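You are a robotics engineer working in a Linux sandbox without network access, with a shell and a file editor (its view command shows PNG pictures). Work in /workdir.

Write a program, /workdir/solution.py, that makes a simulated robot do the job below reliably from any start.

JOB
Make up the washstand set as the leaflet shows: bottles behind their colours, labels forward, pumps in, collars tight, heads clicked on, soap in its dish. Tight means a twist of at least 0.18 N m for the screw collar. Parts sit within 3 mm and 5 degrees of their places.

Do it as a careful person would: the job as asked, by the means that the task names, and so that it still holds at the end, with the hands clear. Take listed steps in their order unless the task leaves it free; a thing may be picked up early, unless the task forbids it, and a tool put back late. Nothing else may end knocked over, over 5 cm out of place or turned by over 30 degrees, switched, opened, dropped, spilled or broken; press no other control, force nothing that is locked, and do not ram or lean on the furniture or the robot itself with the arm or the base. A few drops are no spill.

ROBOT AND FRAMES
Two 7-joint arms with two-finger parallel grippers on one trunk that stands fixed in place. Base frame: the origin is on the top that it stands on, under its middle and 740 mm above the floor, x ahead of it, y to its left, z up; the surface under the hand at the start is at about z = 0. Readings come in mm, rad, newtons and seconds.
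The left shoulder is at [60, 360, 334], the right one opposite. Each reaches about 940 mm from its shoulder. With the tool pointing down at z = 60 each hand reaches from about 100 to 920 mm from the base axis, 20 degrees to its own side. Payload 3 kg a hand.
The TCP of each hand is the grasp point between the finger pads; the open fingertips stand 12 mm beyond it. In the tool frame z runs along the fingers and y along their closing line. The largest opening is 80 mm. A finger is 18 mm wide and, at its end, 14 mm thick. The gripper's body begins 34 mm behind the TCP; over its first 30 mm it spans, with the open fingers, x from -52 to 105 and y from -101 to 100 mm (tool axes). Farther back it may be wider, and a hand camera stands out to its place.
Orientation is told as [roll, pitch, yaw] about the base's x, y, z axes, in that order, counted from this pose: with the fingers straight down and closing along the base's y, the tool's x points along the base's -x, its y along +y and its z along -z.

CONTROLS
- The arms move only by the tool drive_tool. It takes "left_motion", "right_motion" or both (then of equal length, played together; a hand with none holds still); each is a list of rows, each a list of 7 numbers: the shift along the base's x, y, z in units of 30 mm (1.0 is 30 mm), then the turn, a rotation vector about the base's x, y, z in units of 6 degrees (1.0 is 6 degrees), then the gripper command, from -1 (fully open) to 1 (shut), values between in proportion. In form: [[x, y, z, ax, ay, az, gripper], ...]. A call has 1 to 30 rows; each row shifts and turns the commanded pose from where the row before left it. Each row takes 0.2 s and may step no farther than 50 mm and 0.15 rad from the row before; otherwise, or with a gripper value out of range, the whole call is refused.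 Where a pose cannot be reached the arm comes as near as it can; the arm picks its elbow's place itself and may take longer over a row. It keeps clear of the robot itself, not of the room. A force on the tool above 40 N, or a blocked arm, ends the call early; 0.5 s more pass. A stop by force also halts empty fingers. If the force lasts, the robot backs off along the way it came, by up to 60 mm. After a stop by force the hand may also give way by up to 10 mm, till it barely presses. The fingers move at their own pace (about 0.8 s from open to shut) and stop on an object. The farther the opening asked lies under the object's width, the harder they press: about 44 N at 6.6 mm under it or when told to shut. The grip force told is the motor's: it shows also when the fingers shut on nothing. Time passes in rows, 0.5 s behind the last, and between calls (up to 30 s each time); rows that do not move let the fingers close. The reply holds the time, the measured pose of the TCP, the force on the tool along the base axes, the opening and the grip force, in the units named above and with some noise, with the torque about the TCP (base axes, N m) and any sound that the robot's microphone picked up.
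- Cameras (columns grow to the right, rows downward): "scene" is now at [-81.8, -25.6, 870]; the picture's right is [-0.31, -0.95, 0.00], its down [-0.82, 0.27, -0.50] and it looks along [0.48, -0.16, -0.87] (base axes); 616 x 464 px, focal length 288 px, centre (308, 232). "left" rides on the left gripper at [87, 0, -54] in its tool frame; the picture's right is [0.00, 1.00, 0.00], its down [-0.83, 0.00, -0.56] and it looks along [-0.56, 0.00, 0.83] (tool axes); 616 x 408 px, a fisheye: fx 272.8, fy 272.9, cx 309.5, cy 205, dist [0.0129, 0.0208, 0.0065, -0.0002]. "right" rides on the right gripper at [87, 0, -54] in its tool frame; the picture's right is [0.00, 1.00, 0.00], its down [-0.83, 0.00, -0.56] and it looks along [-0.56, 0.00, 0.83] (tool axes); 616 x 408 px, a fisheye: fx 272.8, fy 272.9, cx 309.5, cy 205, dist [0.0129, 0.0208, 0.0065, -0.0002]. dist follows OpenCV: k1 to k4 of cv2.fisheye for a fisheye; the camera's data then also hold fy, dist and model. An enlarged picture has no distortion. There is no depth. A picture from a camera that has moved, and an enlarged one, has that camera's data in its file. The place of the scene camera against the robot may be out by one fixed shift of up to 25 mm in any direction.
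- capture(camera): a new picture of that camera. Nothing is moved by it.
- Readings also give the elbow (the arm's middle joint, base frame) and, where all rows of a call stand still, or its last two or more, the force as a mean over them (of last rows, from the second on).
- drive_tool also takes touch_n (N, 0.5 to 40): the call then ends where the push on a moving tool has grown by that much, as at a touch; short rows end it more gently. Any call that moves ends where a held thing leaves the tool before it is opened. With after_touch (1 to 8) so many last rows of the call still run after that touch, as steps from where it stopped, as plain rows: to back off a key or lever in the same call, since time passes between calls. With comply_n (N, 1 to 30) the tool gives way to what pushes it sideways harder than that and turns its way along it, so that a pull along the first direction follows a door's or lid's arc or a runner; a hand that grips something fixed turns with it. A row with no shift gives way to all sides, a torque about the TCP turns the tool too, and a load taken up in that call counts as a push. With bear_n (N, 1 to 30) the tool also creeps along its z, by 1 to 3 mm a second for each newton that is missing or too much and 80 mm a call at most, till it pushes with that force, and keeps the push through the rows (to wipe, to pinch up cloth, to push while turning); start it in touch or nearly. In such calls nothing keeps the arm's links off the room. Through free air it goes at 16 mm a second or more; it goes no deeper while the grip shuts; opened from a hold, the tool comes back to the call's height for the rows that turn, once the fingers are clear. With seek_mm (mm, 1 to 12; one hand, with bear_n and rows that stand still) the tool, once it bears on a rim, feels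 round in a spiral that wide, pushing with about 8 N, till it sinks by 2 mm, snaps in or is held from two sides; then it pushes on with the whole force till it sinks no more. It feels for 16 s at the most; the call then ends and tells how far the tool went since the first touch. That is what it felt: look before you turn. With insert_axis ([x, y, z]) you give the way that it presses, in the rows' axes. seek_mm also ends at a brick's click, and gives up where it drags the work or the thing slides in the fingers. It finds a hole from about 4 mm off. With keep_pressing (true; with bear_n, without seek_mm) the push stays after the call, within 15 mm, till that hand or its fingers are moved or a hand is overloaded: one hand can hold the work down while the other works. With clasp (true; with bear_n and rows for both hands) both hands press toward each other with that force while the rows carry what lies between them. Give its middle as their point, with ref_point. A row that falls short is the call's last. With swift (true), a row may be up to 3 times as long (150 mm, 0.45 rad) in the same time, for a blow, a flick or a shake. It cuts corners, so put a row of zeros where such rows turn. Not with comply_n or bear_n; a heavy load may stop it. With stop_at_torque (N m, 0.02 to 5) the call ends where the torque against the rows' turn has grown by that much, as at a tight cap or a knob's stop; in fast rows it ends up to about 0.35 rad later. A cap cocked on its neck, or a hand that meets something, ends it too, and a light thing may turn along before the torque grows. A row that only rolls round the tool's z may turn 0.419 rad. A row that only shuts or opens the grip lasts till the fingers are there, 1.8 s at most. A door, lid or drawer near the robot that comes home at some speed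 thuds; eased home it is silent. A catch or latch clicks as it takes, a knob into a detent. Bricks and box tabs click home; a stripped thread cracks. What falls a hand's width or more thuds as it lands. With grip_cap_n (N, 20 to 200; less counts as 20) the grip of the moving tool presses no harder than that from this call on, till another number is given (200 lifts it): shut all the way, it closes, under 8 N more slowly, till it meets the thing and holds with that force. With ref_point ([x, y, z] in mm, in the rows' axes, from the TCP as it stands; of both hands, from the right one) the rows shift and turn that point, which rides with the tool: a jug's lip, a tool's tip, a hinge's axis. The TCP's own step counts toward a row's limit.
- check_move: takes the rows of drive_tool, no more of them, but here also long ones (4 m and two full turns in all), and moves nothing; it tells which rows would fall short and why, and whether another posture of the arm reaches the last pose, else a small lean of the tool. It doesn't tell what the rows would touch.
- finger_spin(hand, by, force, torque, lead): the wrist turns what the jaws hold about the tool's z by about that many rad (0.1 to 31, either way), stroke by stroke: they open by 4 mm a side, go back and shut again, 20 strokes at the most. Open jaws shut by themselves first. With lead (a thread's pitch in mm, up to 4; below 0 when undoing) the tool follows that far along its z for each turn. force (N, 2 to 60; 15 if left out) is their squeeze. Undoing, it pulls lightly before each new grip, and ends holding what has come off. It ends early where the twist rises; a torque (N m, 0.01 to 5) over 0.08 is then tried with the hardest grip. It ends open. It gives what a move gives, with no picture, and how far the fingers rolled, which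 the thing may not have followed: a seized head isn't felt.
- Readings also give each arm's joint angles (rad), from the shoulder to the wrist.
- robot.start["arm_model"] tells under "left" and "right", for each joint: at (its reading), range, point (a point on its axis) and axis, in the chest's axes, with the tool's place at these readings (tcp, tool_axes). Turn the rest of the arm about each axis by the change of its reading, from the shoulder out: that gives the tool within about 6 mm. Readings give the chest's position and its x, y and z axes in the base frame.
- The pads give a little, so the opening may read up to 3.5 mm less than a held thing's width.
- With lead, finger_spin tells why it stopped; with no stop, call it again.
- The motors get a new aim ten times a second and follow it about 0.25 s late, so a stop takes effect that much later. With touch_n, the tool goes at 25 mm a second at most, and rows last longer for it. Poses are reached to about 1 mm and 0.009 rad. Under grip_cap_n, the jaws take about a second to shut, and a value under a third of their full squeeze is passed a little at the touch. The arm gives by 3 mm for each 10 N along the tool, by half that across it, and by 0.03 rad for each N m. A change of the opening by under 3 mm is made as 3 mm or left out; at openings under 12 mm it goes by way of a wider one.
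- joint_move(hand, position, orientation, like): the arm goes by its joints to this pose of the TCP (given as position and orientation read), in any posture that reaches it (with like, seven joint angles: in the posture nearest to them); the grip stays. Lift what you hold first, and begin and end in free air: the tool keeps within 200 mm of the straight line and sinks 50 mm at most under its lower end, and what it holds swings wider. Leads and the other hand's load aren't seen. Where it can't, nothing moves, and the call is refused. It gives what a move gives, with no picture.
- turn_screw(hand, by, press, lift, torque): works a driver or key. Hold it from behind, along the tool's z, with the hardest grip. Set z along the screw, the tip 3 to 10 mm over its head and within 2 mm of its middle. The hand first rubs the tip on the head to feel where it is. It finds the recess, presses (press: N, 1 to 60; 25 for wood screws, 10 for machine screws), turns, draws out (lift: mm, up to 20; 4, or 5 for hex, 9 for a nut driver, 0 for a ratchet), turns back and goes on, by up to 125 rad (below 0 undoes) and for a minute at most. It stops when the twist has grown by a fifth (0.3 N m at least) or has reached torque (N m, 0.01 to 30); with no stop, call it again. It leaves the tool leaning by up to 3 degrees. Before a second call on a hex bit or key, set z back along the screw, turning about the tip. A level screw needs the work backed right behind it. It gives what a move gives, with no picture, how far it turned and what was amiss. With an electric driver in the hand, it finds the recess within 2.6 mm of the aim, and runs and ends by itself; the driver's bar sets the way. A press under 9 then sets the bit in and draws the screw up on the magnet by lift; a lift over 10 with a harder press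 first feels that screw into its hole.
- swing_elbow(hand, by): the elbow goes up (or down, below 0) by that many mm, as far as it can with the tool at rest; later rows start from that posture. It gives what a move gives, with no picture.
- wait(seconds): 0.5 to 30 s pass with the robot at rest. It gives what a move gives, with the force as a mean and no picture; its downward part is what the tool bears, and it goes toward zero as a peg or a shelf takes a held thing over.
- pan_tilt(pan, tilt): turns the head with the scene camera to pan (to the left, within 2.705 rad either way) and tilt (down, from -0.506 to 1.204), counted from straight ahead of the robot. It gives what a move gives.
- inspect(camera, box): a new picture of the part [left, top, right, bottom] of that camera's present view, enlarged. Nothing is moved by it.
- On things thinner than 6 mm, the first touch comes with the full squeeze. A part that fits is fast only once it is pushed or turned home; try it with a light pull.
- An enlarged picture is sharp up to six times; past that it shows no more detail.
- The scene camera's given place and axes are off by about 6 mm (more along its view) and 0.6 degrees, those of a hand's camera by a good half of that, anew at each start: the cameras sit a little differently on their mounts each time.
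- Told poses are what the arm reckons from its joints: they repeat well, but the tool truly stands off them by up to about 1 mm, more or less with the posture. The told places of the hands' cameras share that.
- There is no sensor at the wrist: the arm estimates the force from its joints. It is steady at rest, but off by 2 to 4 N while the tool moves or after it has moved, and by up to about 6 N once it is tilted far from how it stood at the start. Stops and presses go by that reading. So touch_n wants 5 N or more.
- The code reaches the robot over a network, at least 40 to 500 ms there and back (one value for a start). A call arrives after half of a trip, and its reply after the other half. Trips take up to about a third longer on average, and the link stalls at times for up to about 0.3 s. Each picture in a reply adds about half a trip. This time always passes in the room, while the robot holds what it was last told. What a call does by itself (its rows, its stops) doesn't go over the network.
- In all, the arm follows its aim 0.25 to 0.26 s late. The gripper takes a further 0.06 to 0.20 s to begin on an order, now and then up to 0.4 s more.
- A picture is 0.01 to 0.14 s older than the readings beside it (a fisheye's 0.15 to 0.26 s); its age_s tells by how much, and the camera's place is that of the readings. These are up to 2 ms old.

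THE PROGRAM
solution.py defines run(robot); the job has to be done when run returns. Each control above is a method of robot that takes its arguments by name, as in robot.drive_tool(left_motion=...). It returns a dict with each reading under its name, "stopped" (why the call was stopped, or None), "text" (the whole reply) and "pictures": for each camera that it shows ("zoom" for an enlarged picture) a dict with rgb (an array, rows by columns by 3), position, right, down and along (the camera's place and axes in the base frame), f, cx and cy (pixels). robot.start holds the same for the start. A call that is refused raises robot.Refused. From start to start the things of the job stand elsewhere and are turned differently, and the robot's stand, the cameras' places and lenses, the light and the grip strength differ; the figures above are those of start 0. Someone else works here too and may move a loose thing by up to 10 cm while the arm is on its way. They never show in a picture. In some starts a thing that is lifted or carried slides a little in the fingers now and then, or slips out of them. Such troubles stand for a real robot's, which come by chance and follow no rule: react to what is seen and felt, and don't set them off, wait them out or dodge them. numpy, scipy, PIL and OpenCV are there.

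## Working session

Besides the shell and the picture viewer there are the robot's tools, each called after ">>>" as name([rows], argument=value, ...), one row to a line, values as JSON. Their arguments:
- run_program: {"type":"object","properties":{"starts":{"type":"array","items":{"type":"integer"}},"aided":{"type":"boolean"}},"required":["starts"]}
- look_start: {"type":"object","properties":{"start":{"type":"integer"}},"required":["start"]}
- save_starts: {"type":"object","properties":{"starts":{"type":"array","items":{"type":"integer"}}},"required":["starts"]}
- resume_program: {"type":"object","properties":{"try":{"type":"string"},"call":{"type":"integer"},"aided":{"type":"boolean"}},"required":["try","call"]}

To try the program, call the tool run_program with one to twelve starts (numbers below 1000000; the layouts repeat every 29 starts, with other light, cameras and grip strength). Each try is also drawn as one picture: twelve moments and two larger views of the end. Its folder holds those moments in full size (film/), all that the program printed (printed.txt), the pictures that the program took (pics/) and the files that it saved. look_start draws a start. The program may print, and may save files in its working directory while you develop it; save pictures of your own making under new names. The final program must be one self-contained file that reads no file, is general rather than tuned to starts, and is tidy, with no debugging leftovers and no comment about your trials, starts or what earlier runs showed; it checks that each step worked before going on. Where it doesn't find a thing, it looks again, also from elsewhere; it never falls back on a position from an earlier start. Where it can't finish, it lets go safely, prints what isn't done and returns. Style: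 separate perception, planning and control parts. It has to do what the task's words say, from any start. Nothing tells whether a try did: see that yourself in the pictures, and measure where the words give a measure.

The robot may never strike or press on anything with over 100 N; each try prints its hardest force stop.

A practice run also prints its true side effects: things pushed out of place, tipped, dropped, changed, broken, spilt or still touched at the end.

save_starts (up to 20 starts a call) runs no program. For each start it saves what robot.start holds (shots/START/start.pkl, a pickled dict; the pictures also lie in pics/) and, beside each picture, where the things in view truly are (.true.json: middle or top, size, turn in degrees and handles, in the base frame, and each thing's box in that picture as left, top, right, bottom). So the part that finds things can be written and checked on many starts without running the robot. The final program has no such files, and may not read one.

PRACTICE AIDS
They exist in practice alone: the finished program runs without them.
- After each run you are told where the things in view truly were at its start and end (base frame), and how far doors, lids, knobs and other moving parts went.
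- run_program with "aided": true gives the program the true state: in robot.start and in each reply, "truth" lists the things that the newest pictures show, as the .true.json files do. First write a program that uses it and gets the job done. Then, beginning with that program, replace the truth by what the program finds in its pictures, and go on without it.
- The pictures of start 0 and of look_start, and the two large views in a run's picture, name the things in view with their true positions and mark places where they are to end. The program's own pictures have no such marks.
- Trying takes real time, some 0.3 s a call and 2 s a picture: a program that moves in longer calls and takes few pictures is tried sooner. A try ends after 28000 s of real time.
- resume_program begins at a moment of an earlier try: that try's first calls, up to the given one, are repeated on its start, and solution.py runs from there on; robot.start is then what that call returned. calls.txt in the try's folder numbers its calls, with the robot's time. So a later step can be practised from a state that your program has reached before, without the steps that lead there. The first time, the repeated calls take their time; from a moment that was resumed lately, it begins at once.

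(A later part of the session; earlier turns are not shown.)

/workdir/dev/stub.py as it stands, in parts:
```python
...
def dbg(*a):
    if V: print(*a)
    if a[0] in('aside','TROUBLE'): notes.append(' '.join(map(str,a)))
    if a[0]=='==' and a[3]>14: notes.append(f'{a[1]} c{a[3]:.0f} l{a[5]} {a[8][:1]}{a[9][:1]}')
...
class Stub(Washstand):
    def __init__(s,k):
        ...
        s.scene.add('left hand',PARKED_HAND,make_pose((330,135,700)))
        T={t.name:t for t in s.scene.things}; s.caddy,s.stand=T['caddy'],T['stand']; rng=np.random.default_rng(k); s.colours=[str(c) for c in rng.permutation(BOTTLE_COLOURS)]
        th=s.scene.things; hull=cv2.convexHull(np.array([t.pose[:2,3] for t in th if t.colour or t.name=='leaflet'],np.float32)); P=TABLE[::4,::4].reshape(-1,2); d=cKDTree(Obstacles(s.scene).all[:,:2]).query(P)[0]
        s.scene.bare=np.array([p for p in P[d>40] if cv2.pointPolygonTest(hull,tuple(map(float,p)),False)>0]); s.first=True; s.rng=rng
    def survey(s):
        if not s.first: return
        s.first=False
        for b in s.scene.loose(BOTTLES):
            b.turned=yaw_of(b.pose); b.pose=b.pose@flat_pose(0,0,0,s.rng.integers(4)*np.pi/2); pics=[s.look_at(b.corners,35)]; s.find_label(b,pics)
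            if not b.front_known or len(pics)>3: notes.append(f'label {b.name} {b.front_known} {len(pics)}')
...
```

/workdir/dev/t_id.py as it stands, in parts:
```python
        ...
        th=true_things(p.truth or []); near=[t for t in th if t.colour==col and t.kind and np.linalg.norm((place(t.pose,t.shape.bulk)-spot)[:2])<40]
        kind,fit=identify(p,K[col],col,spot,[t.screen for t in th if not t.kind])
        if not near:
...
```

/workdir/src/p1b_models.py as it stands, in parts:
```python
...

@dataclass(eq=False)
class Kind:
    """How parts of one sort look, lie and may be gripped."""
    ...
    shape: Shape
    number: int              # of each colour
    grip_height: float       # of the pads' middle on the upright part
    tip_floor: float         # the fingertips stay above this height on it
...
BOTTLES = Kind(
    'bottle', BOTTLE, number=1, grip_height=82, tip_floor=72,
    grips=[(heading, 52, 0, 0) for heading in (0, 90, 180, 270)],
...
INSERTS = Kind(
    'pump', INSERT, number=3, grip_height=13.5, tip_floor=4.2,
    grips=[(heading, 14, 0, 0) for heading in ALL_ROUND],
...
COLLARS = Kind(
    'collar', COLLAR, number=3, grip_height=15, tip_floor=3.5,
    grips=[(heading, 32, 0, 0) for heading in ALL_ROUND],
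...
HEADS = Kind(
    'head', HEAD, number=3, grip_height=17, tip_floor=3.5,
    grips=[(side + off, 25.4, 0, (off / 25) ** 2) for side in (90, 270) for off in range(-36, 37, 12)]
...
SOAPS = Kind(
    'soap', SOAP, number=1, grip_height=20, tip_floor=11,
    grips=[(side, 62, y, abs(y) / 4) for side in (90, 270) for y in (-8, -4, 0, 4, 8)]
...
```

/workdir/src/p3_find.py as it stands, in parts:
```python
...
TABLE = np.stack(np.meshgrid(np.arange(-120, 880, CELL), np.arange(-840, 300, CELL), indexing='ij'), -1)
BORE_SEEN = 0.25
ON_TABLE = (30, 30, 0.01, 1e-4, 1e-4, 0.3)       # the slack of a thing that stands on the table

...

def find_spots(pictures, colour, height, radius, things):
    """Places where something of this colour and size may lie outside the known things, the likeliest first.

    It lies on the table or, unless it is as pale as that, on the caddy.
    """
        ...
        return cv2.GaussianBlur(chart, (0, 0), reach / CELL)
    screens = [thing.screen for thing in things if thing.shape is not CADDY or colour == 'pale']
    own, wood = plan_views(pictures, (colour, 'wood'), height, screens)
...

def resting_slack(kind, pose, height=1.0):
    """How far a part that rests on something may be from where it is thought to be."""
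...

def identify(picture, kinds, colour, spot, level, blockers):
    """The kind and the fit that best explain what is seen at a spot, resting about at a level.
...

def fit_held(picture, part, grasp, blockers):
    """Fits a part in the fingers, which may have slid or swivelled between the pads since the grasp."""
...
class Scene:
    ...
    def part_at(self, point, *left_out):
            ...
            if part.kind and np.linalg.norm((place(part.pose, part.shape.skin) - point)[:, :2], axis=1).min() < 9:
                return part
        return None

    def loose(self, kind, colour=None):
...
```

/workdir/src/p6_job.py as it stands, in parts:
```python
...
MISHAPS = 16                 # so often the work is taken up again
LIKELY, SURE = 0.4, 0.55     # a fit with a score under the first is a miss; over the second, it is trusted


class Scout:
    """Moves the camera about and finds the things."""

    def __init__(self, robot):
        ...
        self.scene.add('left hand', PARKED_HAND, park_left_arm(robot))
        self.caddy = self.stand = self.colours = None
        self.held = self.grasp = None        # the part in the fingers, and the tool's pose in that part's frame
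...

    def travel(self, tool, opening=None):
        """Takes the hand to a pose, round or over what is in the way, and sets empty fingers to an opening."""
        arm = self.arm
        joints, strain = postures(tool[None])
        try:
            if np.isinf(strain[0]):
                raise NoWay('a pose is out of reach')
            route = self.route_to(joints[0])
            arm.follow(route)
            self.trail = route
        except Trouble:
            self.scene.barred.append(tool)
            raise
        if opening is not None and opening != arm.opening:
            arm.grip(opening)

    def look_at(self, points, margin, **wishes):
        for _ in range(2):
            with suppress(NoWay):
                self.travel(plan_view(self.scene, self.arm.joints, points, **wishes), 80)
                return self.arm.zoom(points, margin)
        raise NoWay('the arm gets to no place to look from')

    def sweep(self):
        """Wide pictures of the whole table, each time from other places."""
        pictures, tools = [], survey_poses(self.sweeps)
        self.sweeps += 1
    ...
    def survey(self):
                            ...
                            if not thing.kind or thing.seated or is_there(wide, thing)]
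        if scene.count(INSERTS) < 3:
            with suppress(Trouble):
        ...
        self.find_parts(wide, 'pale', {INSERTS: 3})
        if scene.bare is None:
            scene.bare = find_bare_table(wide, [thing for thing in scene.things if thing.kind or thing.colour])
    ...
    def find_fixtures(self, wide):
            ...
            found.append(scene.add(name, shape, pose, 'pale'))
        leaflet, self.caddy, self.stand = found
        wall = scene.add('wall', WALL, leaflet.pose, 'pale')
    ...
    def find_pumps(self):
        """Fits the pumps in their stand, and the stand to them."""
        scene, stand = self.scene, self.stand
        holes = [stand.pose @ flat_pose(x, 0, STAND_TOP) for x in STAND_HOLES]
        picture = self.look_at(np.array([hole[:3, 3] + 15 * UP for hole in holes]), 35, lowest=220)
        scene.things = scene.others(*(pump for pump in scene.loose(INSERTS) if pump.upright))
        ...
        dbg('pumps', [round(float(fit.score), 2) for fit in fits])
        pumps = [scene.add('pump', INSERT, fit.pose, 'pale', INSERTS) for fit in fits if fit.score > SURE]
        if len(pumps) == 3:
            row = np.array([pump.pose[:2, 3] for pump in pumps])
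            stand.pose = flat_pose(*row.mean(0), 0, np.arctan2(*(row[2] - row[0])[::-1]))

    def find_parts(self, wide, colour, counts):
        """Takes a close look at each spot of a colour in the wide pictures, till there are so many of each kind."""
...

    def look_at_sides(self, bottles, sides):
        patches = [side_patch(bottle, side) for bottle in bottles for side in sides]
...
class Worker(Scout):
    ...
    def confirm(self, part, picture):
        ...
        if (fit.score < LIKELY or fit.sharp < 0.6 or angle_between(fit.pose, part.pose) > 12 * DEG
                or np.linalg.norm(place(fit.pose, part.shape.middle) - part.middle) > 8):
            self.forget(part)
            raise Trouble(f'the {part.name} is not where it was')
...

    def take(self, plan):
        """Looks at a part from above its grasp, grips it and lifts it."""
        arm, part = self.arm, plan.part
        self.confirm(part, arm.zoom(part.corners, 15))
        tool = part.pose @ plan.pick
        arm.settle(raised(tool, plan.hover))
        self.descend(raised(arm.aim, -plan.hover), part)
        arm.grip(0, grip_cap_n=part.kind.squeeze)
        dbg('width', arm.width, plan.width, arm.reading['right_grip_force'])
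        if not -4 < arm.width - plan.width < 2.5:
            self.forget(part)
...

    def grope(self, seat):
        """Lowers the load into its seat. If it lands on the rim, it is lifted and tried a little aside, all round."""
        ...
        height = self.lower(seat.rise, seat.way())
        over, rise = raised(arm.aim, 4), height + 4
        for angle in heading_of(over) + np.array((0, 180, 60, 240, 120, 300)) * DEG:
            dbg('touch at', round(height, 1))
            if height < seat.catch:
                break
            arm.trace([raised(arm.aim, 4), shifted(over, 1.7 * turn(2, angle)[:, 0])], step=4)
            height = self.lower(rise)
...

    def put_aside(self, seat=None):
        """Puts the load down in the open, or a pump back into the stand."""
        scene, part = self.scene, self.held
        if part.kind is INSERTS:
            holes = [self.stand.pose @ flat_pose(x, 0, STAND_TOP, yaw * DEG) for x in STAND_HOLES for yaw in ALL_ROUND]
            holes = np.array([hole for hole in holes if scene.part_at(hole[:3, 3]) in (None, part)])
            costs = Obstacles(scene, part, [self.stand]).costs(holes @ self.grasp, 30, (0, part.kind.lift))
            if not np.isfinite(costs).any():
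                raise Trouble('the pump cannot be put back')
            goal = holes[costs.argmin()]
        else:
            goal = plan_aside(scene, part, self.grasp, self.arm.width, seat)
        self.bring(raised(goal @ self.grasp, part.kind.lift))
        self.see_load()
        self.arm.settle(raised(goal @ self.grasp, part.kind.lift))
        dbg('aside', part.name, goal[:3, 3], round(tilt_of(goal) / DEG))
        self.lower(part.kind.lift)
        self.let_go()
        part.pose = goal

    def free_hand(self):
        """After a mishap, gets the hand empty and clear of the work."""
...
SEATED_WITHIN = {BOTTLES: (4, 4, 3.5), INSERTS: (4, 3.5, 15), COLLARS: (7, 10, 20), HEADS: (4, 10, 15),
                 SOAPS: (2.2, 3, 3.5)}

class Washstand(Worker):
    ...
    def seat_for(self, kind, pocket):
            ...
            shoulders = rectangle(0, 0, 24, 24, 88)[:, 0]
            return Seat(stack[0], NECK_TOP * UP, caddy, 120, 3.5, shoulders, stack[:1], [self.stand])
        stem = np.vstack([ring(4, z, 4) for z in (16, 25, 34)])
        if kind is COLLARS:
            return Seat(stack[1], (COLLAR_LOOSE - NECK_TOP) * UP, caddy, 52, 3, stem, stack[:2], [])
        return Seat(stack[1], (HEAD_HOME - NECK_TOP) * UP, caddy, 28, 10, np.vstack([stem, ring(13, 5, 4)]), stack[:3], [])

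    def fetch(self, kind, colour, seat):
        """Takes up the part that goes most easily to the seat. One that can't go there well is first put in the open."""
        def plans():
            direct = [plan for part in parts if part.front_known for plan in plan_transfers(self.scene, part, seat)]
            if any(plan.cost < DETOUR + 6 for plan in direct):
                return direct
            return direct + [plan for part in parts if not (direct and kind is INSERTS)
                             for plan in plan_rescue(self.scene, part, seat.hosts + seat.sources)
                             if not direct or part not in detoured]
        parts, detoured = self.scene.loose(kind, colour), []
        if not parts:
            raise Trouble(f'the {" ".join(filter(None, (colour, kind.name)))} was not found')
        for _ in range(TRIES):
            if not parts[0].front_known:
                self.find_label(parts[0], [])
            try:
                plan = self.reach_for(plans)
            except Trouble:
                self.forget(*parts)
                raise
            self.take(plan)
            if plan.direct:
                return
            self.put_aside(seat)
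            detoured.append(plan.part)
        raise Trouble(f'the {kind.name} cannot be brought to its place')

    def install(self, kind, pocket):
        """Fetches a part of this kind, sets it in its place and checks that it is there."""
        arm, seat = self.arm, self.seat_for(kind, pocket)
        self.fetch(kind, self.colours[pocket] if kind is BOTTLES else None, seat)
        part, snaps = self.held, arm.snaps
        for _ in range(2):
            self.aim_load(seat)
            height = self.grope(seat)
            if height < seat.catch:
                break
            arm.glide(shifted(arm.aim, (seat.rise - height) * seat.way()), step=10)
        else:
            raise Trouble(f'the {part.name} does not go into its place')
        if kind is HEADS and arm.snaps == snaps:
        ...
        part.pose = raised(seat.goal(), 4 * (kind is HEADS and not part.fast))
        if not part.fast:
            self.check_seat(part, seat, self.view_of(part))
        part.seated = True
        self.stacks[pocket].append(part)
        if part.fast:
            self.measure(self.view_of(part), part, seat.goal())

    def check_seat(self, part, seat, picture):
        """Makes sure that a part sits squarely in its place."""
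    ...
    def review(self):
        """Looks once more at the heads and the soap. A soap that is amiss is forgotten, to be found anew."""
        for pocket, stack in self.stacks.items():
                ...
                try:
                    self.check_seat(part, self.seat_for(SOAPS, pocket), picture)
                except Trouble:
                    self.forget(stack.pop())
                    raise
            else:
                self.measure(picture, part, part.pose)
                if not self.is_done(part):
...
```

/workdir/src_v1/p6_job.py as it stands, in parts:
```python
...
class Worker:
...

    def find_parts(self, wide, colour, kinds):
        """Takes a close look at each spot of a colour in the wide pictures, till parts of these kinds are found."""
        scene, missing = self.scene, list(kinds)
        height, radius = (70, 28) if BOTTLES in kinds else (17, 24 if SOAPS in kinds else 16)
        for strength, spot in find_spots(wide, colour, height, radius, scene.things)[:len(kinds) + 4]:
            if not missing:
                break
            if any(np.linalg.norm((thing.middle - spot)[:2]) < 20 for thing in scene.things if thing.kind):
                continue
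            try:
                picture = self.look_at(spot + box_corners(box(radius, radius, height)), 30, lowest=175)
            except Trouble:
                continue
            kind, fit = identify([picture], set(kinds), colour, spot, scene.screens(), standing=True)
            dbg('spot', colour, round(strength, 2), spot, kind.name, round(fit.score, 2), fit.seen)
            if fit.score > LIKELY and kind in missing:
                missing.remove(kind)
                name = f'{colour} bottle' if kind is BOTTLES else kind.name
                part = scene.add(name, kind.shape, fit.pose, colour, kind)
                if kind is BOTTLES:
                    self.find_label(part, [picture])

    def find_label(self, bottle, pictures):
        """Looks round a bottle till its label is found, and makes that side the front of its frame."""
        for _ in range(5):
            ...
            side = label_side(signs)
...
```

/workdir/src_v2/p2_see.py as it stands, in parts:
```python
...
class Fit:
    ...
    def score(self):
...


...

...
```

```bash
cd /workdir && cat > tmp/e4.py <<'EOF'
exec(open('dev/ed.py').read())
edit('src/p1b_models.py',
("    number: int              # of each colour\n","    colours: tuple\n    number: int              # of each colour\n"),
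("'bottle', BOTTLE, number=1,","'bottle', BOTTLE, BOTTLE_COLOURS, number=1,"),
("'pump', INSERT, number=3,","'pump', INSERT, ('pale',), number=3,"),
("'collar', COLLAR, number=3,","'collar', COLLAR, ('black',), number=3,"),
("'head', HEAD, number=3,","'head', HEAD, ('black',), number=3,"),
("'soap', SOAP, number=1,","'soap', SOAP, ('pink',), number=1,"),
)
edit('src/p3_find.py',
("def find_spots(", '''def level_at(point, caddy):
    """About how high the surface is that a part at this point of the table rests on."""
    x, y, _ = place(inverse(caddy.pose), point)
    if not on_caddy(point, [caddy]):
        return 0.0
    in_pocket = max(abs(x - np.array(POCKET_X)).min(), abs(y - POCKET_Y)) < 16
    return BLOCK_TOP if y > MARK_Y and not in_pocket else (POCKET_FLOOR + LEDGE_TOP) / 2


def bulk_of(kinds):
    """The height at which to search for parts of these kinds, and about their radius."""
    return (60, 28) if BOTTLES in kinds else (17, 24 if SOAPS in kinds else 16)


def find_spots('''),
("def find_spots(pictures, colour, height, radius, things):\n    \"\"\"Places where something of this colour and size may lie outside the known things, the likeliest first.",
 "def find_spots(pictures, colour, kinds, things):\n    \"\"\"Places where parts of this colour and these kinds may lie outside the known things, the likeliest first."),
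("    It lies on the table or, unless it is as pale as that, on the caddy.","    They lie on the table or, unless they are as pale as that, on the caddy."),
("    screens = [thing.screen for thing in things if thing.shape is not CADDY","    height, radius = bulk_of(kinds)\n    screens = [thing.screen for thing in things if thing.shape is not CADDY"),
("def identify(", '''def is_flipped(picture, kind, pose):
    """Whether a part that was taken to stand at this pose shows its bore, so that it is in truth upside down."""
    top = np.vstack(kind.shape.pieces)[:, 2].max()
    return bool(kind.bore) and bore_sign(picture, kind, raised(pose, top)) > BORE_SEEN


def identify('''),
)
edit('src/p6_job.py',
("LIKELY, SURE = 0.4, 0.55     # a fit with a score under the first is a miss; over the second, it is trusted\n",""),
("self.caddy = self.stand = self.colours = None","self.caddy = self.colours = None"),
(("    def travel(self","    def sweep("),'''    def travel(self, tool, opening=None):
        """Takes the hand to a pose, round or over what is in the way, and sets empty fingers to an opening."""
        arm = self.arm
        joints, strain = postures(tool[None])
        if opening is not None and opening < arm.opening:
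            arm.grip(opening)
        try:
            if np.isinf(strain[0]):
                raise NoWay('a pose is out of reach')
            route = self.route_to(joints[0])
            arm.follow(route)
            self.trail = route
        except Trouble:
            self.scene.barred.append(tool)
            raise
        if opening is not None and opening > arm.opening:
            arm.grip(opening)

    def look_at(self, points, margin, **wishes):
        for _ in range(2):
            with suppress(NoWay):
                self.travel(plan_view(self.scene, self.arm.joints, points, **wishes), 80)
                return self.arm.zoom(points, margin)
        raise NoWay('the arm gets to no place to look from')

'''),
(("        if scene.count(INSERTS) < 3:","        if scene.bare is None:"),'''        if scene.missing(INSERTS, 'pale'):
            with suppress(Trouble):
                self.find_pumps()
        for kinds in ([BOTTLES], [SOAPS], [COLLARS, HEADS], [INSERTS]):
            for colour in kinds[0].colours:
                self.find_parts(wide, colour, kinds)
'''),
("leaflet, self.caddy, self.stand = found","leaflet, self.caddy, scene.stand = found"),
("""        scene, stand = self.scene, self.stand
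        holes = [stand.pose @ flat_pose(x, 0, STAND_TOP) for x in STAND_HOLES]
""","""        scene, holes = self.scene, self.scene.holes()
"""),
("        pumps = [scene.add('pump', INSERT, fit.pose, 'pale', INSERTS) for fit in fits if fit.score > SURE]","        pumps = [scene.add_part(INSERTS, 'pale', fit.pose) for fit in fits if fit.score > SURE]"),
("            stand.pose = flat_pose(*row","            scene.stand.pose = flat_pose(*row"),
(("    def find_parts(","    def look_at_sides("),'''    def find_parts(self, wide, colour, kinds):
        """Examines the spots of a colour in the wide pictures, till all parts of these kinds are found."""
        scene = self.scene

        def missing():
            return sum(max(0, scene.missing(kind, colour)) for kind in kinds)
        spots = find_spots(wide, colour, kinds, scene.fixed()) if missing() else []
        for spot in [spot for spot in spots if not scene.part_at(spot)][:missing() + 3]:
            if missing() and not scene.part_at(spot):
                with suppress(Trouble):
                    self.examine(spot, colour, kinds)

    def examine(self, spot, colour, kinds):
        """Takes a close look at a spot, and notes the part of these kinds that is there, if it is a missing one."""
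        scene, (height, radius) = self.scene, bulk_of(kinds)
        picture = self.look_at(spot + box_corners(box(radius, radius, height)), 70 if INSERTS in kinds else 35)
        spot = next((point for point in find_spots([picture], colour, kinds, scene.things)
                     if np.linalg.norm(point - spot) < 1.5 * radius), spot)
        kind, fit = identify(picture, kinds, colour, spot, level_at(spot, self.caddy), scene.screens())
        dbg('spot', colour, 0, spot, kind and kind.name, round(fit.score, 2), round(fit.sharp, 2), round(fit.seen, 2), kind and round(tilt_of(fit.pose) / DEG), kind and vs_truth(Thing(f'{colour} bottle' if kind is BOTTLES else kind.name, kind.shape, fit.pose, colour, kind), fit.pose))
        if fit.certain and scene.missing(kind, colour) > 0:
            part = scene.add_part(kind, colour, fit.pose)
            if kind is BOTTLES:
                self.find_label(part, [picture])

'''),
("""                or np.linalg.norm(place(fit.pose, part.shape.middle) - part.middle) > 8):
""","""                or np.linalg.norm(place(fit.pose, part.shape.middle) - part.middle) > 8):
"""),
(("    def take(self","        arm.grip(0, grip_cap_n=part.kind.squeeze)"),'''    def take(self, plan):
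        """Looks at a part from above its grasp, grips it and lifts it. A fallen part is gripped gently, low down."""
        arm, part = self.arm, plan.part
        self.confirm(part, arm.zoom(part.corners, 15))
        tool = part.pose @ plan.pick
        arm.settle(raised(tool, plan.hover))
        self.descend(raised(arm.aim, -plan.hover), part)
        if table_gaps(tool[None], finger_boxes(arm.width))[0] < 2 and arm.feel(raised(arm.aim, -4), step=1.5):
            arm.glide(raised(arm.aim, 0.8))
'''),
("        arm.grip(0, grip_cap_n=part.kind.squeeze)","        arm.grip(0, grip_cap_n=part.kind.squeeze if part.upright else min(part.kind.squeeze, 26))"),
(("    def grope(self","        over, rise = raised(arm.aim, 4)"),'''    def grope(self, rise, catch, way=UP):
        """Lowers the load into a hole. If it stops above catch, it is lifted and tried a little aside, all round."""
        arm = self.arm
        height = self.lower(rise, way)
'''),
("            if height < seat.catch:\n                break\n            arm.trace([raised","            if height < catch:\n                break\n            arm.trace([raised"),
("            height = self.grope(seat)\n","            height = self.grope(seat.rise, seat.catch, seat.way())\n"),
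(("    def put_aside(","    def free_hand("),'''    def put_aside(self, seat=None):
        """Puts the load down in the open, or a pump into the stand. If it may have rolled over, it is found anew."""
        arm, part, lift = self.arm, self.held, self.held.kind.lift
        for _ in range(TRIES):
            goal = plan_aside(self.scene, part, self.grasp, arm.width, seat)
            self.bring(raised(goal @ self.grasp, lift))
            self.see_load()
            if distances(raised(goal @ self.grasp, lift), arm.tool) < 15:
                break
        arm.settle(raised(goal @ self.grasp, lift))
        dbg('aside', part.name, goal[:3, 3], round(tilt_of(goal) / DEG))
        self.grope(lift, 12)
        self.let_go()
        part.pose = goal
        if tilt_of(goal) > DEG:
            self.forget(part)
            spot = np.r_[place(goal, part.shape.bulk)[:2], bulk_of([part.kind])[0]]
            self.examine(spot, part.colour, [part.kind])

'''),
("SOAPS: (2.2, 3, 3.5)}","SOAPS: (2.8, 3, 4)}"),
("stack[:1], [self.stand])","stack[:1], [self.scene.stand])"),
("caddy, 52, 3, stem","caddy, 52, 10, stem"),
(("    def fetch(self","        part, snaps = self.held"),'''    def fetch(self, kind, colour, seat):
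        """Takes up the part that goes most easily to the seat. One that can't go there well is first put aside."""
        def plans():
            direct = [plan for part in parts if part.upright and part.front_known
                      for plan in plan_transfers(scene, part, seat)]
            if any(plan.cost < DETOUR + 6 for plan in direct):
                return direct
            return direct + [plan for part in parts if not (direct and (kind is INSERTS or part in detoured))
                             for plan in plan_rescue(scene, part, seat.hosts + seat.sources)]
        scene, detoured = self.scene, []
        for _ in range(TRIES + 2):
            parts = scene.loose(kind, colour)
            if not parts:
                raise Trouble(f'no {colour} {kind.name} was found')
            if not parts[0].front_known:
                self.find_label(parts[0], [])
            try:
                plan = self.reach_for(plans)
            except Trouble:
                self.forget(*parts)
                raise
            self.take(plan)
            if plan.direct:
                return
            self.put_aside(seat)
            detoured.append(plan.part)
        raise Trouble(f'the {kind.name} cannot be brought to its place')

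    def look_into(self, seat, kind, colour):
        """The part that has been left or has fallen in a seat on a bottle, if there is one."""
        points = place(seat.goal(), box_corners(box(25, 25, (0, 30))))
        picture = self.look_at(points, 15, distance=170, lowest=230)
        fits = [fit_pose([picture], kind.shape, colour, raised(seat.goal(), height) @ flat_pose(0, 0, 0, angle * DEG),
                         (3, 3, 3, 0.1, 0.1, 0.3 if kind.look_alike else 1e-4), self.scene.screens(), COARSE[2:] + FINE)
                for height in (0, 6) for angle in range(0, kind.look_alike or 1, 30)]
        best = max(fits, key=lambda fit: fit.score)
        dbg('in seat', kind.name, round(best.score, 2), round(best.sharp, 2), (best.pose - seat.goal())[:3, 3])
        return self.scene.add_part(kind, colour, best.pose) if best.certain else None

    def install(self, kind, pocket):
        """Sees that a part of this kind gets to its place, and checks that it is there."""
        seat, colour = self.seat_for(kind, pocket), self.colours[pocket] if kind is BOTTLES else kind.colours[0]
        part = seat.hosts and self.scene.missing(kind, colour) > 0 and self.look_into(seat, kind, colour)
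        if not part:
            self.fetch(kind, colour, seat)
            part = self.set_in(seat)
        if not part.fast:
            self.check_seat(part, seat, self.view_of(part))
        part.seated = True
        self.stacks[pocket].append(part)
        if part.fast:
            self.measure(self.view_of(part), part, seat.goal())

    def set_in(self, seat):
        """Sets the load in its seat, pushes a head home and lets go. Tells the part."""
        arm, kind = self.arm, self.held.kind
'''),
("""        if not part.fast:
            self.check_seat(part, seat, self.view_of(part))
        part.seated = True
        self.stacks[pocket].append(part)
        if part.fast:
            self.measure(self.view_of(part), part, seat.goal())

    def check_seat""","""        return part

    def check_seat"""),
("A soap that is amiss is forgotten, to be found anew.","A soap that is amiss counts as loose."),
("""                try:
                    self.check_seat(part, self.seat_for(SOAPS, pocket), picture)
                except Trouble:
                    self.forget(stack.pop())
                    raise
""","""                stack.pop().seated = False
                self.check_seat(part, self.seat_for(SOAPS, pocket), picture)
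                part.seated = True
                stack.append(part)
"""),
)
edit('src/p2_see.py',
("@dataclass\nclass Fit:","LIKELY, SURE = 0.4, 0.55     # a fit with a score under the first is a miss; over the second, it is trusted\n\n\n@dataclass\nclass Fit:"),
("min(1.0, self.seen / 0.25)\n","""min(1.0, self.seen / 0.25)

    @property
    def certain(self):
        \"\"\"Whether the fit shows a thing to be there that wasn't known before.\"\"\"
        return self.score > SURE and self.sharp > 0.7 and self.seen > 0.4
"""))
edit('dev/stub.py',("s.caddy,s.stand=T","s.caddy,s.scene.stand=T"))
EOF
python3 tmp/e4.py && grep -n "self.stand\|\.count(" src/*.py; sed -n '/def set_in/,/def check_seat/p' src/p6_job.py
cat > tmp/t5.py <<'EOF'
"""identify + bore sign on the drop pictures"""
exec(open('dev/base.py').read()); import re
K={'pink':[SOAPS],'black':[COLLARS,HEADS],'pale':[INSERTS],'yellow':[BOTTLES],'green':[BOTTLES],'purple':[BOTTLES]}
key={'pink':['soap'],'black':['collar','pump head'],'pale':['insert']}
for d in sys.argv[1:]:
    L,P,txt=cal_of(d)
    for c,col,sp in re.findall(r'\[(\d+)\] spot (\w+) \S+ \[(.*?)\]',txt):
        if col not in('black','pale') or int(c)<100: continue
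        p=[p for p in P if p.call==int(c)][0]; spot=np.array(sp.split(),float)
        ts=[t for t in p.truth if any(k in t['name'] for k in key[col])]
        if not ts: continue
        t=min(ts,key=lambda t:np.linalg.norm(t['centre']-spot)); t0=time.time()
        th=[x for x in true_things(p.truth) if not x.kind]
        kind,fit=identify(p,K[col],col,spot,0,[x.screen for x in th])
        print(c,t['name'][-9:],round(np.linalg.norm((t['centre']-spot)[:2])),'tilt',t['tilt'],'->',kind.name,round(tilt_of(fit.pose)/DEG),f'{fit.score:.2f}/{fit.sharp:.2f}',kind.bore and round(bore_sign(p,kind,fit.pose if fit.pose[2,2]<0 else raised(fit.pose,np.vstack(kind.shape.pieces)[:,2].max())),2),f'{time.time()-t0:.0f}s')
EOF
python3 tmp/t5.py runs/028_start0 runs/028_start3
```

```text
src/p3_find.py:257:        self.stand = None
src/p3_find.py:283:        return [self.stand.pose @ flat_pose(x, 0, STAND_TOP) for x in STAND_HOLES]
    def set_in(self, seat):
        """Sets the load in its seat, pushes a head home and lets go. Tells the part."""
        arm, kind = self.arm, self.held.kind
        part, snaps = self.held, arm.snaps
        for _ in range(2):
            self.aim_load(seat)
            height = self.grope(seat.rise, seat.catch, seat.way())
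            if height < seat.catch:
                break
            arm.glide(shifted(arm.aim, (seat.rise - height) * seat.way()), step=10)
        else:
            raise Trouble(f'the {part.name} does not go into its place')
        if kind is HEADS and arm.snaps == snaps:
            push_home(arm)
        self.let_go(seat.way())
        part.fast = kind is HEADS and arm.snaps > snaps
        part.pose = raised(seat.goal(), 4 * (kind is HEADS and not part.fast))
        return part

    def check_seat(self, part, seat, picture):
282 ew collar 3 tilt 180 -> collar 180 0.79/0.98 1.33 0s
285 pump head 11 tilt 67 -> head 68 0.85/0.91 0.46 1s
287 ew collar 8 tilt 0 -> collar 0 0.75/0.94 0.03 0s
289 pump head 8 tilt 93 -> head 90 0.79/0.82 0.21 1s
291 pump head 15 tilt 180 -> head 180 0.92/0.93 1.74 0s
293 mp insert 31 tilt 85 -> pump 84 0.99/0.99 0.0 0s
```

```bash
cd /workdir && cat > tmp/t6.py <<'EOF'
"""bore sign on upright parts in take and spot pictures; identify on drop pictures"""
exec(open('dev/base.py').read()); import re
for d in sys.argv[1:]:
    L,P,txt=cal_of(d); out={'collar':[],'head':[]}
    for c in calls_of(txt,'(?:take (?:collar|head)|spot black)'):
        p=[p for p in P if p.call==c][0]
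        for th in true_things([t for t in p.truth if t['tilt']<3 and t['centre'][2]<30]):
            if th.kind in(COLLARS,HEADS) and p.shows(th.corners).all():
                top=np.vstack(th.shape.pieces)[:,2].max(); out[th.name].append(bore_sign(p,th.kind,raised(th.pose,top)))
    print(d,{k:(len(v),np.sort(v)[-3:].round(2)) for k,v in out.items()})
    for c,n,sp in re.findall(r'\[(\d+)\] DROP (head|collar|soap|pump|\w+ bottle) .*?\(\[(.*?)\]',txt):
        p=[p for p in P if p.call==int(c)][0]; spot=np.array(sp.split(','),float); t=min(p.truth,key=lambda t:np.linalg.norm(t['centre']-spot))
        kinds={'head':[COLLARS,HEADS],'collar':[COLLARS,HEADS],'soap':[SOAPS],'pump':[INSERTS]}.get(n,[BOTTLES]); col=kinds[0].colours[0] if kinds[0] is not BOTTLES else n.split()[0]
        spot[2]=bulk_of(kinds)[0]; th=[x for x in true_things(p.truth) if not x.kind]
        if not p.shows(spot[None])[0]: print('  ',c,n,'not in view'); continue
        near=[q for q in find_spots([p],col,kinds,th+[Thing('caddy',CADDY,flat_pose(3000,0))]) if np.linalg.norm(q-spot)<45]; spot=(near+[spot])[0]
        kind,fit=identify(p,kinds,col,spot,0,[x.screen for x in th])
        print('  ',c,n,len(near),'tilt',t['tilt'],'->',kind.name,round(tilt_of(fit.pose)/DEG),f'{fit.score:.2f}/{fit.sharp:.2f}',(fit.pose@np.r_[{'pump':(0,0,-35.5),'head':(0,-11.5,12),'collar':(0,0,9.2)}.get(kind.name,kind.shape.middle),1])[:3]-t['centre'])
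EOF
python3 tmp/t6.py runs/028_start{0,3,1,2,4,8,10,16,17,19} runs/027_start{5,7,13,15} 2>&1 | cut -c1-150
```

```text
runs/028_start0 {'collar': (6, array([0.06, 0.08, 0.08], dtype=float32)), 'head': (6, array([0.04, 0.04, 0.05], dtype=float32))}
   86 head 1 tilt 180 -> head 180 0.95/0.94 [-0.13 -0.54  0.71]
   107 head 1 tilt 180 -> head 180 0.80/0.83 [ 0.12 -0.64 -0.58]
   125 head 1 tilt 0 -> head 0 0.93/0.93 [-0.32  1.66  0.89]
   142 collar 1 tilt 0 -> collar 0 0.94/0.99 [-0.54  0.38  0.16]
   158 collar 1 tilt 0 -> collar 0 0.79/0.95 [0.16 1.36 0.97]
Traceback (most recent call last):
  File "/workdir/tmp/t6.py", line 12, in <module>
    p=[p for p in P if p.call==int(c)][0]; spot=np.array(sp.split(','),float); t=min(p.truth,key=lambda t:np.linalg.norm(t['centre']-spot))
                                                                                 ~~~^^^^^^^^^^^^^^^^^^^^^^^^^^^^^^^^^^^^^^^^^^^^^^^^^^^^^^^
ValueError: min() iterable argument is empty
```

```bash
cd /workdir && sed -i "s/t=min(p.truth,key=lambda t:np.linalg.norm(t\['centre'\]-spot))/t=min(p.truth or [{'centre':spot,'tilt':-1}],key=lambda t:np.linalg.norm(t['centre']-spot))/" tmp/t6.py && python3 tmp/t6.py runs/028_start{0,3,1,2,4,8,10,16,17,19} runs/027_start{5,7,13,15} 2>&1 | cut -c1-150 | sed 's/dtype=float32//g; s/array//g' | tail -n +7
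```

```text
   175 collar 1 tilt -1 -> collar 180 0.84/0.93 [ 1.51  0.5  -3.3 ]
   193 soap 0 tilt -1 -> soap 0 0.05/0.09 [30.69 25.98 -4.99]
   211 pump 0 tilt -1 -> pump 86 0.66/0.77 [64.79 40.12 -8.25]
   226 pump not in view
   244 yellow bottle not in view
runs/028_start3 {'collar': (7, ([0.05, 0.06, 0.07], )), 'head': (6, ([0.04, 0.05, 0.05], ))}
   79 head not in view
   97 head not in view
   116 head 1 tilt 93 -> head 83 0.80/0.81 [ 1.15  0.84 -3.75]
   135 collar not in view
   154 collar 1 tilt 180 -> collar 180 0.89/0.99 [ 0.83 -0.59  0.08]
   195 soap 1 tilt 0 -> soap 0 0.91/0.99 [0.88 0.62 1.28]
   233 pump 1 tilt 85 -> pump 84 0.99/0.98 [ 1.11 -0.38  0.2 ]
runs/028_start1 {'collar': (6, ([0.07, 0.07, 0.08], )), 'head': (7, ([0.15, 0.2 , 0.22], ))}
runs/028_start2 {'collar': (6, ([0.06, 0.07, 0.08], )), 'head': (6, ([0.04, 0.04, 0.23], ))}
runs/028_start4 {'collar': (8, ([0.07, 0.07, 0.11], )), 'head': (6, ([0.05, 0.13, 0.31], ))}
runs/028_start8 {'collar': (8, ([0.05, 0.05, 0.08], )), 'head': (6, ([0.04, 0.04, 0.09], ))}
runs/028_start10 {'collar': (6, ([0.05, 0.06, 0.08], )), 'head': (6, ([0.07, 0.07, 0.08], ))}
runs/028_start16 {'collar': (6, ([0.05, 0.05, 0.1 ], )), 'head': (7, ([0.04, 0.05, 0.06], ))}
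runs/028_start17 {'collar': (7, ([0.07, 0.07, 0.1 ], )), 'head': (6, ([0.07, 0.11, 0.12], ))}
runs/028_start19 {'collar': (6, ([0.05, 0.05, 0.08], )), 'head': (6, ([0.04, 0.04, 0.04], ))}
runs/027_start5 {'collar': (3, ([0.03, 0.03, 0.05], )), 'head': (3, ([0.05, 0.05, 0.06], ))}
runs/027_start7 {'collar': (6, ([0.04, 0.07, 0.09], )), 'head': (8, ([0.19, 0.21, 0.22], ))}
runs/027_start13 {'collar': (8, ([0.07, 0.08, 0.08], )), 'head': (3, ([0.08, 0.09, 0.11], ))}
runs/027_start15 {'collar': (3, ([0.02, 0.03, 0.06], )), 'head': (3, ([0.02, 0.05, 0.06], ))}
```

```bash
cd /workdir && cat > tmp/t7.py <<'EOF'
exec(open('dev/base.py').read()); import re
ims=[]
for d,cs in (('runs/028_start0',(86,107,175,280,283,290)),('runs/028_start3',(154,282,291,116))):
    L,P,txt=cal_of(d)
    for c in cs:
        p=[p for p in P if p.call==c][0]; th=[Thing('caddy',CADDY,flat_pose(3000,0))]
        spots=find_spots([p],'black',[COLLARS],th); mid=np.array(p.rgb.shape[1::-1])/2
        spot=min(spots,key=lambda q:np.linalg.norm(p.project(q[None])[0]-mid))
        kind,fit=identify(p,[COLLARS,HEADS],'black',spot,0,[])
        inside, rim = (read(p.map('rgb'), p.project(place(fit.pose, ring(kind.bore + step, 0)))[None])[0].mean(1) for step in (-1.8, 1.3))
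        print(c,kind.name,round(tilt_of(fit.pose)/DEG),f'{fit.score:.2f}/{fit.sharp:.2f}',round(bore_sign(p,kind,fit.pose),2),np.median(inside).round(),np.median(rim).round())
        im=overlay(p,kind.shape,fit.pose); u,v=p.project(spot[None])[0].astype(int); r=int(45*p.lens['f']/np.linalg.norm(spot-p.eye)); im=cv2.copyMakeBorder(im,r,r,r,r,0)[v:v+2*r,u:u+2*r]; ims.append(cv2.resize(im,(240,240)))
cv2.imwrite('tmp/v.png',np.vstack([np.hstack(ims[:5]),np.hstack(ims[5:])]))
EOF
python3 tmp/t7.py
```

```text
86 head 180 0.95/0.94 1.82 2.0 42.0
107 head 180 0.80/0.83 1.53 1.0 26.0
175 collar 180 0.84/0.93 1.42 3.0 30.0
280 collar 180 0.81/0.99 1.08 3.0 22.0
283 head 180 0.77/0.90 1.13 1.0 14.0
290 head 180 0.86/0.84 2.01 1.0 47.0
154 collar 180 0.89/0.99 1.38 5.0 39.0
282 collar 180 0.79/0.97 1.33 7.0 45.0
291 head 180 0.93/0.94 1.74 2.0 39.0
116 head 67 0.85/0.89 0.49 30.0 30.0
```

View /workdir/tmp/v.png

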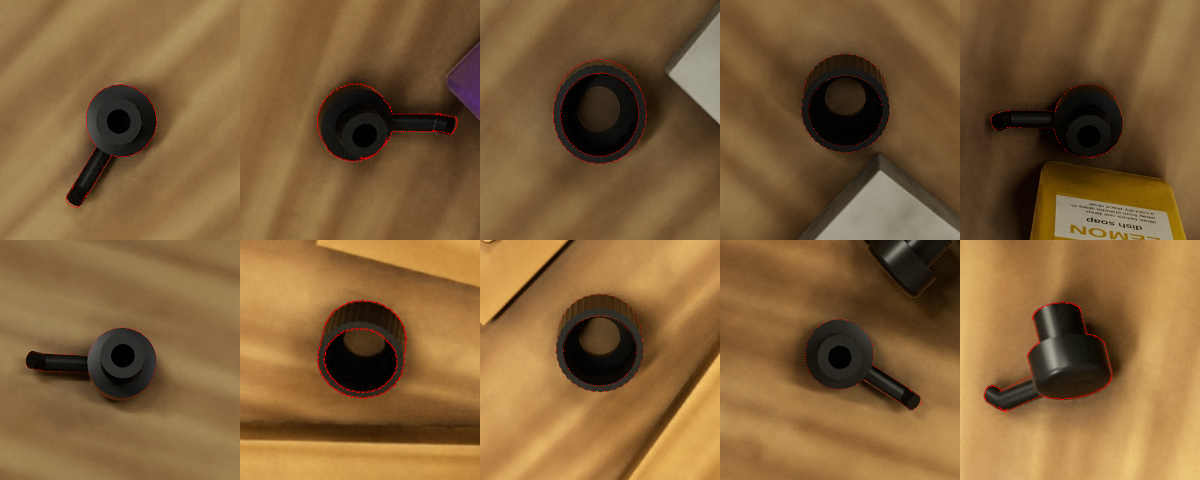

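```bash
cd /workdir && cat > tmp/e5.py <<'EOF'
exec(open('dev/ed.py').read())
edit('src/p3_find.py',
("BORE_SEEN = 0.25\n",""),
(("def resting_slack(","def fit_held("),'''def resting_slack(kind, pose, height=1.0, tilt=0.01):
    """How far a part that rests on something may be from where it is thought to be."""
    if abs(pose[2, 2]) < 0.9999:
        return 20, 20, height, tilt, tilt, 0.4
    return 20, 20, height, 0.003, 0.003, 0.3 if kind.look_alike else 1e-4


def shows_bore(picture, kind, pose):
    """Whether the dark opening in a part's foot is seen, as it would be if the part lay upside down at this pose."""
    inside, rim = (read(picture.map('rgb'), picture.project(place(pose, ring(kind.bore + step, 0)))[None])[0].mean(1)
                   for step in (-1.8, 1.3))
    return np.median((rim + 6) / (inside + 6)) > 1.7


def identify(pictures, kinds, colour, spot, level, blockers):
    """The kind and the fit that best explain what is seen at a spot, resting about at a level.

    The usual ways to rest are preferred. From above, only its bore tells that a part is upside down.
    """
    def guesses(kind, down):
        rest, sight = kind.shape.resting(down), spot - first.eye
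        for angle in np.arange(0, (kind.look_alike or 1) if abs(down[2]) == 1 else 360, 15) * DEG:
            pose = flat_pose(0, 0, level + 4 * (kind is HEADS and down[2] == -1), angle) @ rest
            bulk = place(pose, kind.shape.bulk)
            pose = shifted(pose, spot + sight * (bulk[2] - spot[2]) / sight[2] - bulk)
            yield slid_onto(first, kind.shape, colour, pose, 9 + kind.shape.radius / 2)

    first, best = pictures[0], (-np.inf, None, Fit(None))
    for choice, count in ((np.s_[:1], 4), (np.s_[1:2], 4), (np.s_[2:], 8)):
        for kind in kinds:
            tries = sorted((guess for down in kind.downs[choice] for guess in guesses(kind, down)),
                           key=lambda guess: -guess[0])
            for _, pose in tries[:count]:
                slack = resting_slack(kind, pose, 0.3 if kind is BOTTLES and not level else 3, 0.1)
                fit = fit_pose(pictures, kind.shape, colour, pose, slack, blockers, COARSE[2:] + FINE)
                merit = fit.score - 0.06 * bool(choice.start)
                if pose[2, 2] < -0.9:
                    merit += 0.25 if fit.sharp > 0.7 and shows_bore(first, kind, fit.pose) else -0.25
                best = max(best, (merit, kind, fit), key=lambda entry: entry[0])
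        if best[0] > 0.75 and best[2].sharp > 0.85 and (choice.start or not best[1].bore):
            break
    return best[1:]


'''))
edit('src/p6_job.py',
(("    def examine(","        dbg('spot'"),'''    def examine(self, spot, colour, kinds):
        """Looks closely at a spot and notes the missing part that is there. A fallen one is seen from two sides."""
        scene, (height, radius) = self.scene, bulk_of(kinds)
        points, margin = spot + box_corners(box(radius, radius, height)), 70 if INSERTS in kinds else 35
        pictures = [self.look_at(points, margin)]
        spot = next((point for point in find_spots(pictures, colour, kinds, scene.things)
                     if np.linalg.norm(point - spot) < 1.5 * radius), spot)
        kind, fit = identify(pictures, kinds, colour, spot, level_at(spot, self.caddy), scene.screens())
        if fit.certain and tilt_of(fit.pose) > 20 * DEG:
            with suppress(Trouble):
                pictures.append(self.look_at(points, margin, heading=heading_of(self.arm.tool) + np.pi / 2))
                kind, fit = identify(pictures, kinds, colour, spot, level_at(spot, self.caddy), scene.screens())
'''),
("self.find_label(part, [picture])","self.find_label(part, pictures)"))
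edit('dev/t_id.py',("identify(p,K[col],col,spot,[","identify([p],K[col],col,spot,0,["))
edit('dev/stub.py',
("    def survey(s):\n",'''        if os.environ.get('FALL'):
            for kind in (BOTTLES,INSERTS,COLLARS,HEADS,SOAPS):
                if kind.name not in os.environ['FALL']: continue
                part=s.scene.loose(kind)[0]; down=np.array(kind.downs[-1 if kind is INSERTS else rng.integers(1,len(kind.downs))],float)
                pts=Obstacles(s.scene,part).all; d=cKDTree(pts[pts[:,2]<300,:2]).query(s.scene.bare)[0]; ok=s.scene.bare[d>part.shape.radius+8]; spot=ok[rng.integers(len(ok))]
                P=flat_pose(0,0,0,rng.uniform(0,6.28))@kind.shape.resting(unit(down)); part.pose=shifted(P,np.r_[spot-place(P,kind.shape.middle)[:2],0]); notes.append(f'[{part.name} t{tilt_of(part.pose)/DEG:.0f} r{radius_of(part.middle):.0f}]')
    def forget(s,*parts): s.last=parts and parts[0]; super().forget(*parts)
    def examine(s,spot,colour,kinds):
        p=s.last; kind=p.kind; down=-p.pose[2,:3]
        to=min([unit(np.array(d,float)) for d in kind.downs]+[unit(down*(1,1,0))]*(kind in(COLLARS,INSERTS,BOTTLES)),key=lambda d:-d@down)
        R=Rotation.align_vectors([-UP],[p.pose[:3,:3]@to])[0].as_matrix(); m=p.middle; P=make_pose(m,R)@shifted(p.pose,-m); q=s.scene.add_part(kind,colour,P); q.pose=raised(P,-q.floor); q.turned=yaw_of(q.pose)
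    def survey(s):
'''),
("            b.turned=yaw_of(b.pose); b.pose","            if not b.upright: b.front_known=False; b.turned=0; continue\n            b.turned=yaw_of(b.pose); b.pose"),
("    if a[0] in('aside','TROUBLE'): notes.append(' '.join(map(str,a)))","    if a[0] in('aside','TROUBLE'): notes.append(' '.join(map(str,a if a[0]!='aside' else (a[0],a[1],a[3]))))"),
)
EOF
python3 tmp/e5.py && cat dev/par.sh && (FALL=collar,head timeout 550 python3 dev/stub.py 0 1 2 3 4 5 6 > tmp/s1.txt 2>&1 & FALL=pump,soap,bottle timeout 550 python3 dev/stub.py 0 1 2 3 4 5 6 > tmp/s2.txt 2>&1; wait; cut -c1-420 tmp/s1.txt tmp/s2.txt)
```

```text
#!/bin/bash
# par.sh script [args split in two halves]
export OMP_NUM_THREADS=1 OPENBLAS_NUM_THREADS=1; f=$1; shift; a=("$@"); [ ${#a[@]} -eq 0 ] && a=($(seq 0 19)); n=$(( (${#a[@]}+1)/2 ))
python3 $f "${a[@]:0:n}" > tmp/o1 2>&1 & python3 $f "${a[@]:n}" > tmp/o2 2>&1; wait; cat tmp/o1 tmp/o2
0 115s 210 [collar t180 r202]; [head t180 r404]; collar c54 l150 D; aside collar 100; collar c30 l65 D; out6/2s; out12/1s; out10/2s; out5/3s; aside collar 15; head c59 l150 D; aside head 100; head c34 l60 D; out6/3s; out16/2s; out13/3s; out11/3s; aside head 10; soap c21 l20 D; aside soap 0
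src/p4_plan.py:528: RuntimeWarning: invalid value encountered in arccos
  leans = np.arccos(-grasps.poses[:, 2, 2]) / DEG * part.upright
1 74s 200 [collar t180 r270]; [head t90 r357]; collar c59 l180 D; out6/3s; out12/1s; out11/3s; out5/1s; aside collar 180; collar c55 l150 D; aside collar 100; collar c31 l80 D; aside collar 30; head c32 l60 D; aside head 10; out6/2s; out8/3s
2 60s 207 [collar t180 r382]; [head t68 r356]; collar c58 l180 D; aside collar 180; collar c54 l150 D; aside collar 100; collar c30 l80 D; aside collar 30; head c28 l48 D; aside head 0; out8/1s; out12/1s; out12/1s; out7/1s; rrt 0s
3 116s 66 [collar t180 r238]; [head t68 r490]; soap c38 l23 DC; out8/1s; out14/1s; aside soap 0; yellow bottle c17 l10 ; out14/1s; out6/1s; green bottle c18 l10 ; out15/1s; out9/1s; out16/1s; out14/1s; out14/1s; out6/1s; rrt 0s; collar c54 l150 D; out14/1s; out4/1s; aside collar 100; collar c36 l80 D; aside collar 30; out4/1s; out12/1s; out12/1s; out5/1s; head c56 l78 D; aside head 90; head c54 l90 D; aside head 90; 
4 74s 168 [collar t90 r365]; [head t68 r356]; green bottle c21 l20 D; out9/1s; out5/1s; aside green bottle 0; collar c30 l60 D; aside collar 10; head c30 l48 D; out12/1s; out10/0s; rrt 0s; aside head 0; out11/1s; out10/1s; out10/1s; out4/1s
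5 69s 177 [collar t180 r493]; [head t90 r210]; head c57 l80 D; out16/1s; out9/1s; aside head 90; green bottle c22 l34 D; aside green bottle 0; collar c58 l180 D; aside collar 180; collar c54 l150 D; aside collar 100; collar c39 l65 D; aside collar 35; head c53 l90 D; aside head 90; head c45 l90 D; aside head 90; head c45 l90 D; aside head 90; head c45 l90 D; aside head 90; head c45 l90 D; aside head 90; head c45 l90 
0 51s 210 [yellow bottle t90 r270]; [pump t85 r197]; [soap t90 r308]; yellow bottle c20 l60 D; aside yellow bottle 0; TROUBLE a part cannot be gripped where it is; soap c26 l60 D; aside soap 10
1 59s 200 [yellow bottle t90 r316]; [pump t85 r427]; [soap t90 r541]; yellow bottle c20 l60 D; aside yellow bottle 0; pump c29 l60 D; out13/0s; out14/2s; aside pump 0; soap c50 l70 D; aside soap 90; soap c28 l70 D; aside soap 20
2 116s 207 [yellow bottle t90 r357]; [pump t85 r385]; [soap t90 r348]; yellow bottle c24 l55 D; out10/1s; out14/1s; out19/2s; out3/4s; rrt 0s; aside yellow bottle 0; yellow bottle c19 l0 D; aside yellow bottle 0; pump c45 l90 D; aside pump 90; pump c38 l60 D; out7/3s; out25/3s; aside pump 0; soap c41 l90 D; aside soap 90; soap c41 l95 D; aside soap 90; soap c41 l95 D; aside soap 90; soap c41 l95 D; aside soap 90; soa
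Traceback (most recent call last):
  File "/workdir/dev/stub.py", line 84, in <module>
    w=Stub(k); w.make_up(); print=_print; print(k,f'{time.time()-t0:.0f}s',len(w.scene.bare),'; '.join(notes),flush=True)
  File "/workdir/dev/stub.py", line 52, in __init__
    pts=Obstacles(s.scene,part).all; d=cKDTree(pts[pts[:,2]<300,:2]).query(s.scene.bare)[0]; ok=s.scene.bare[d>part.shape.radius+8]; spot=ok[rng.integers(len(ok))]
                                                                                                                                             ~~~~~~~~~~~~^^^^^^^^^
  File "numpy/random/_generator.pyx", line 677, in numpy.random._generator.Generator.integers
  File "numpy/random/_bounded_integers.pyx", line 1334, in numpy.random._bounded_integers._rand_int64
ValueError: high <= 0
```

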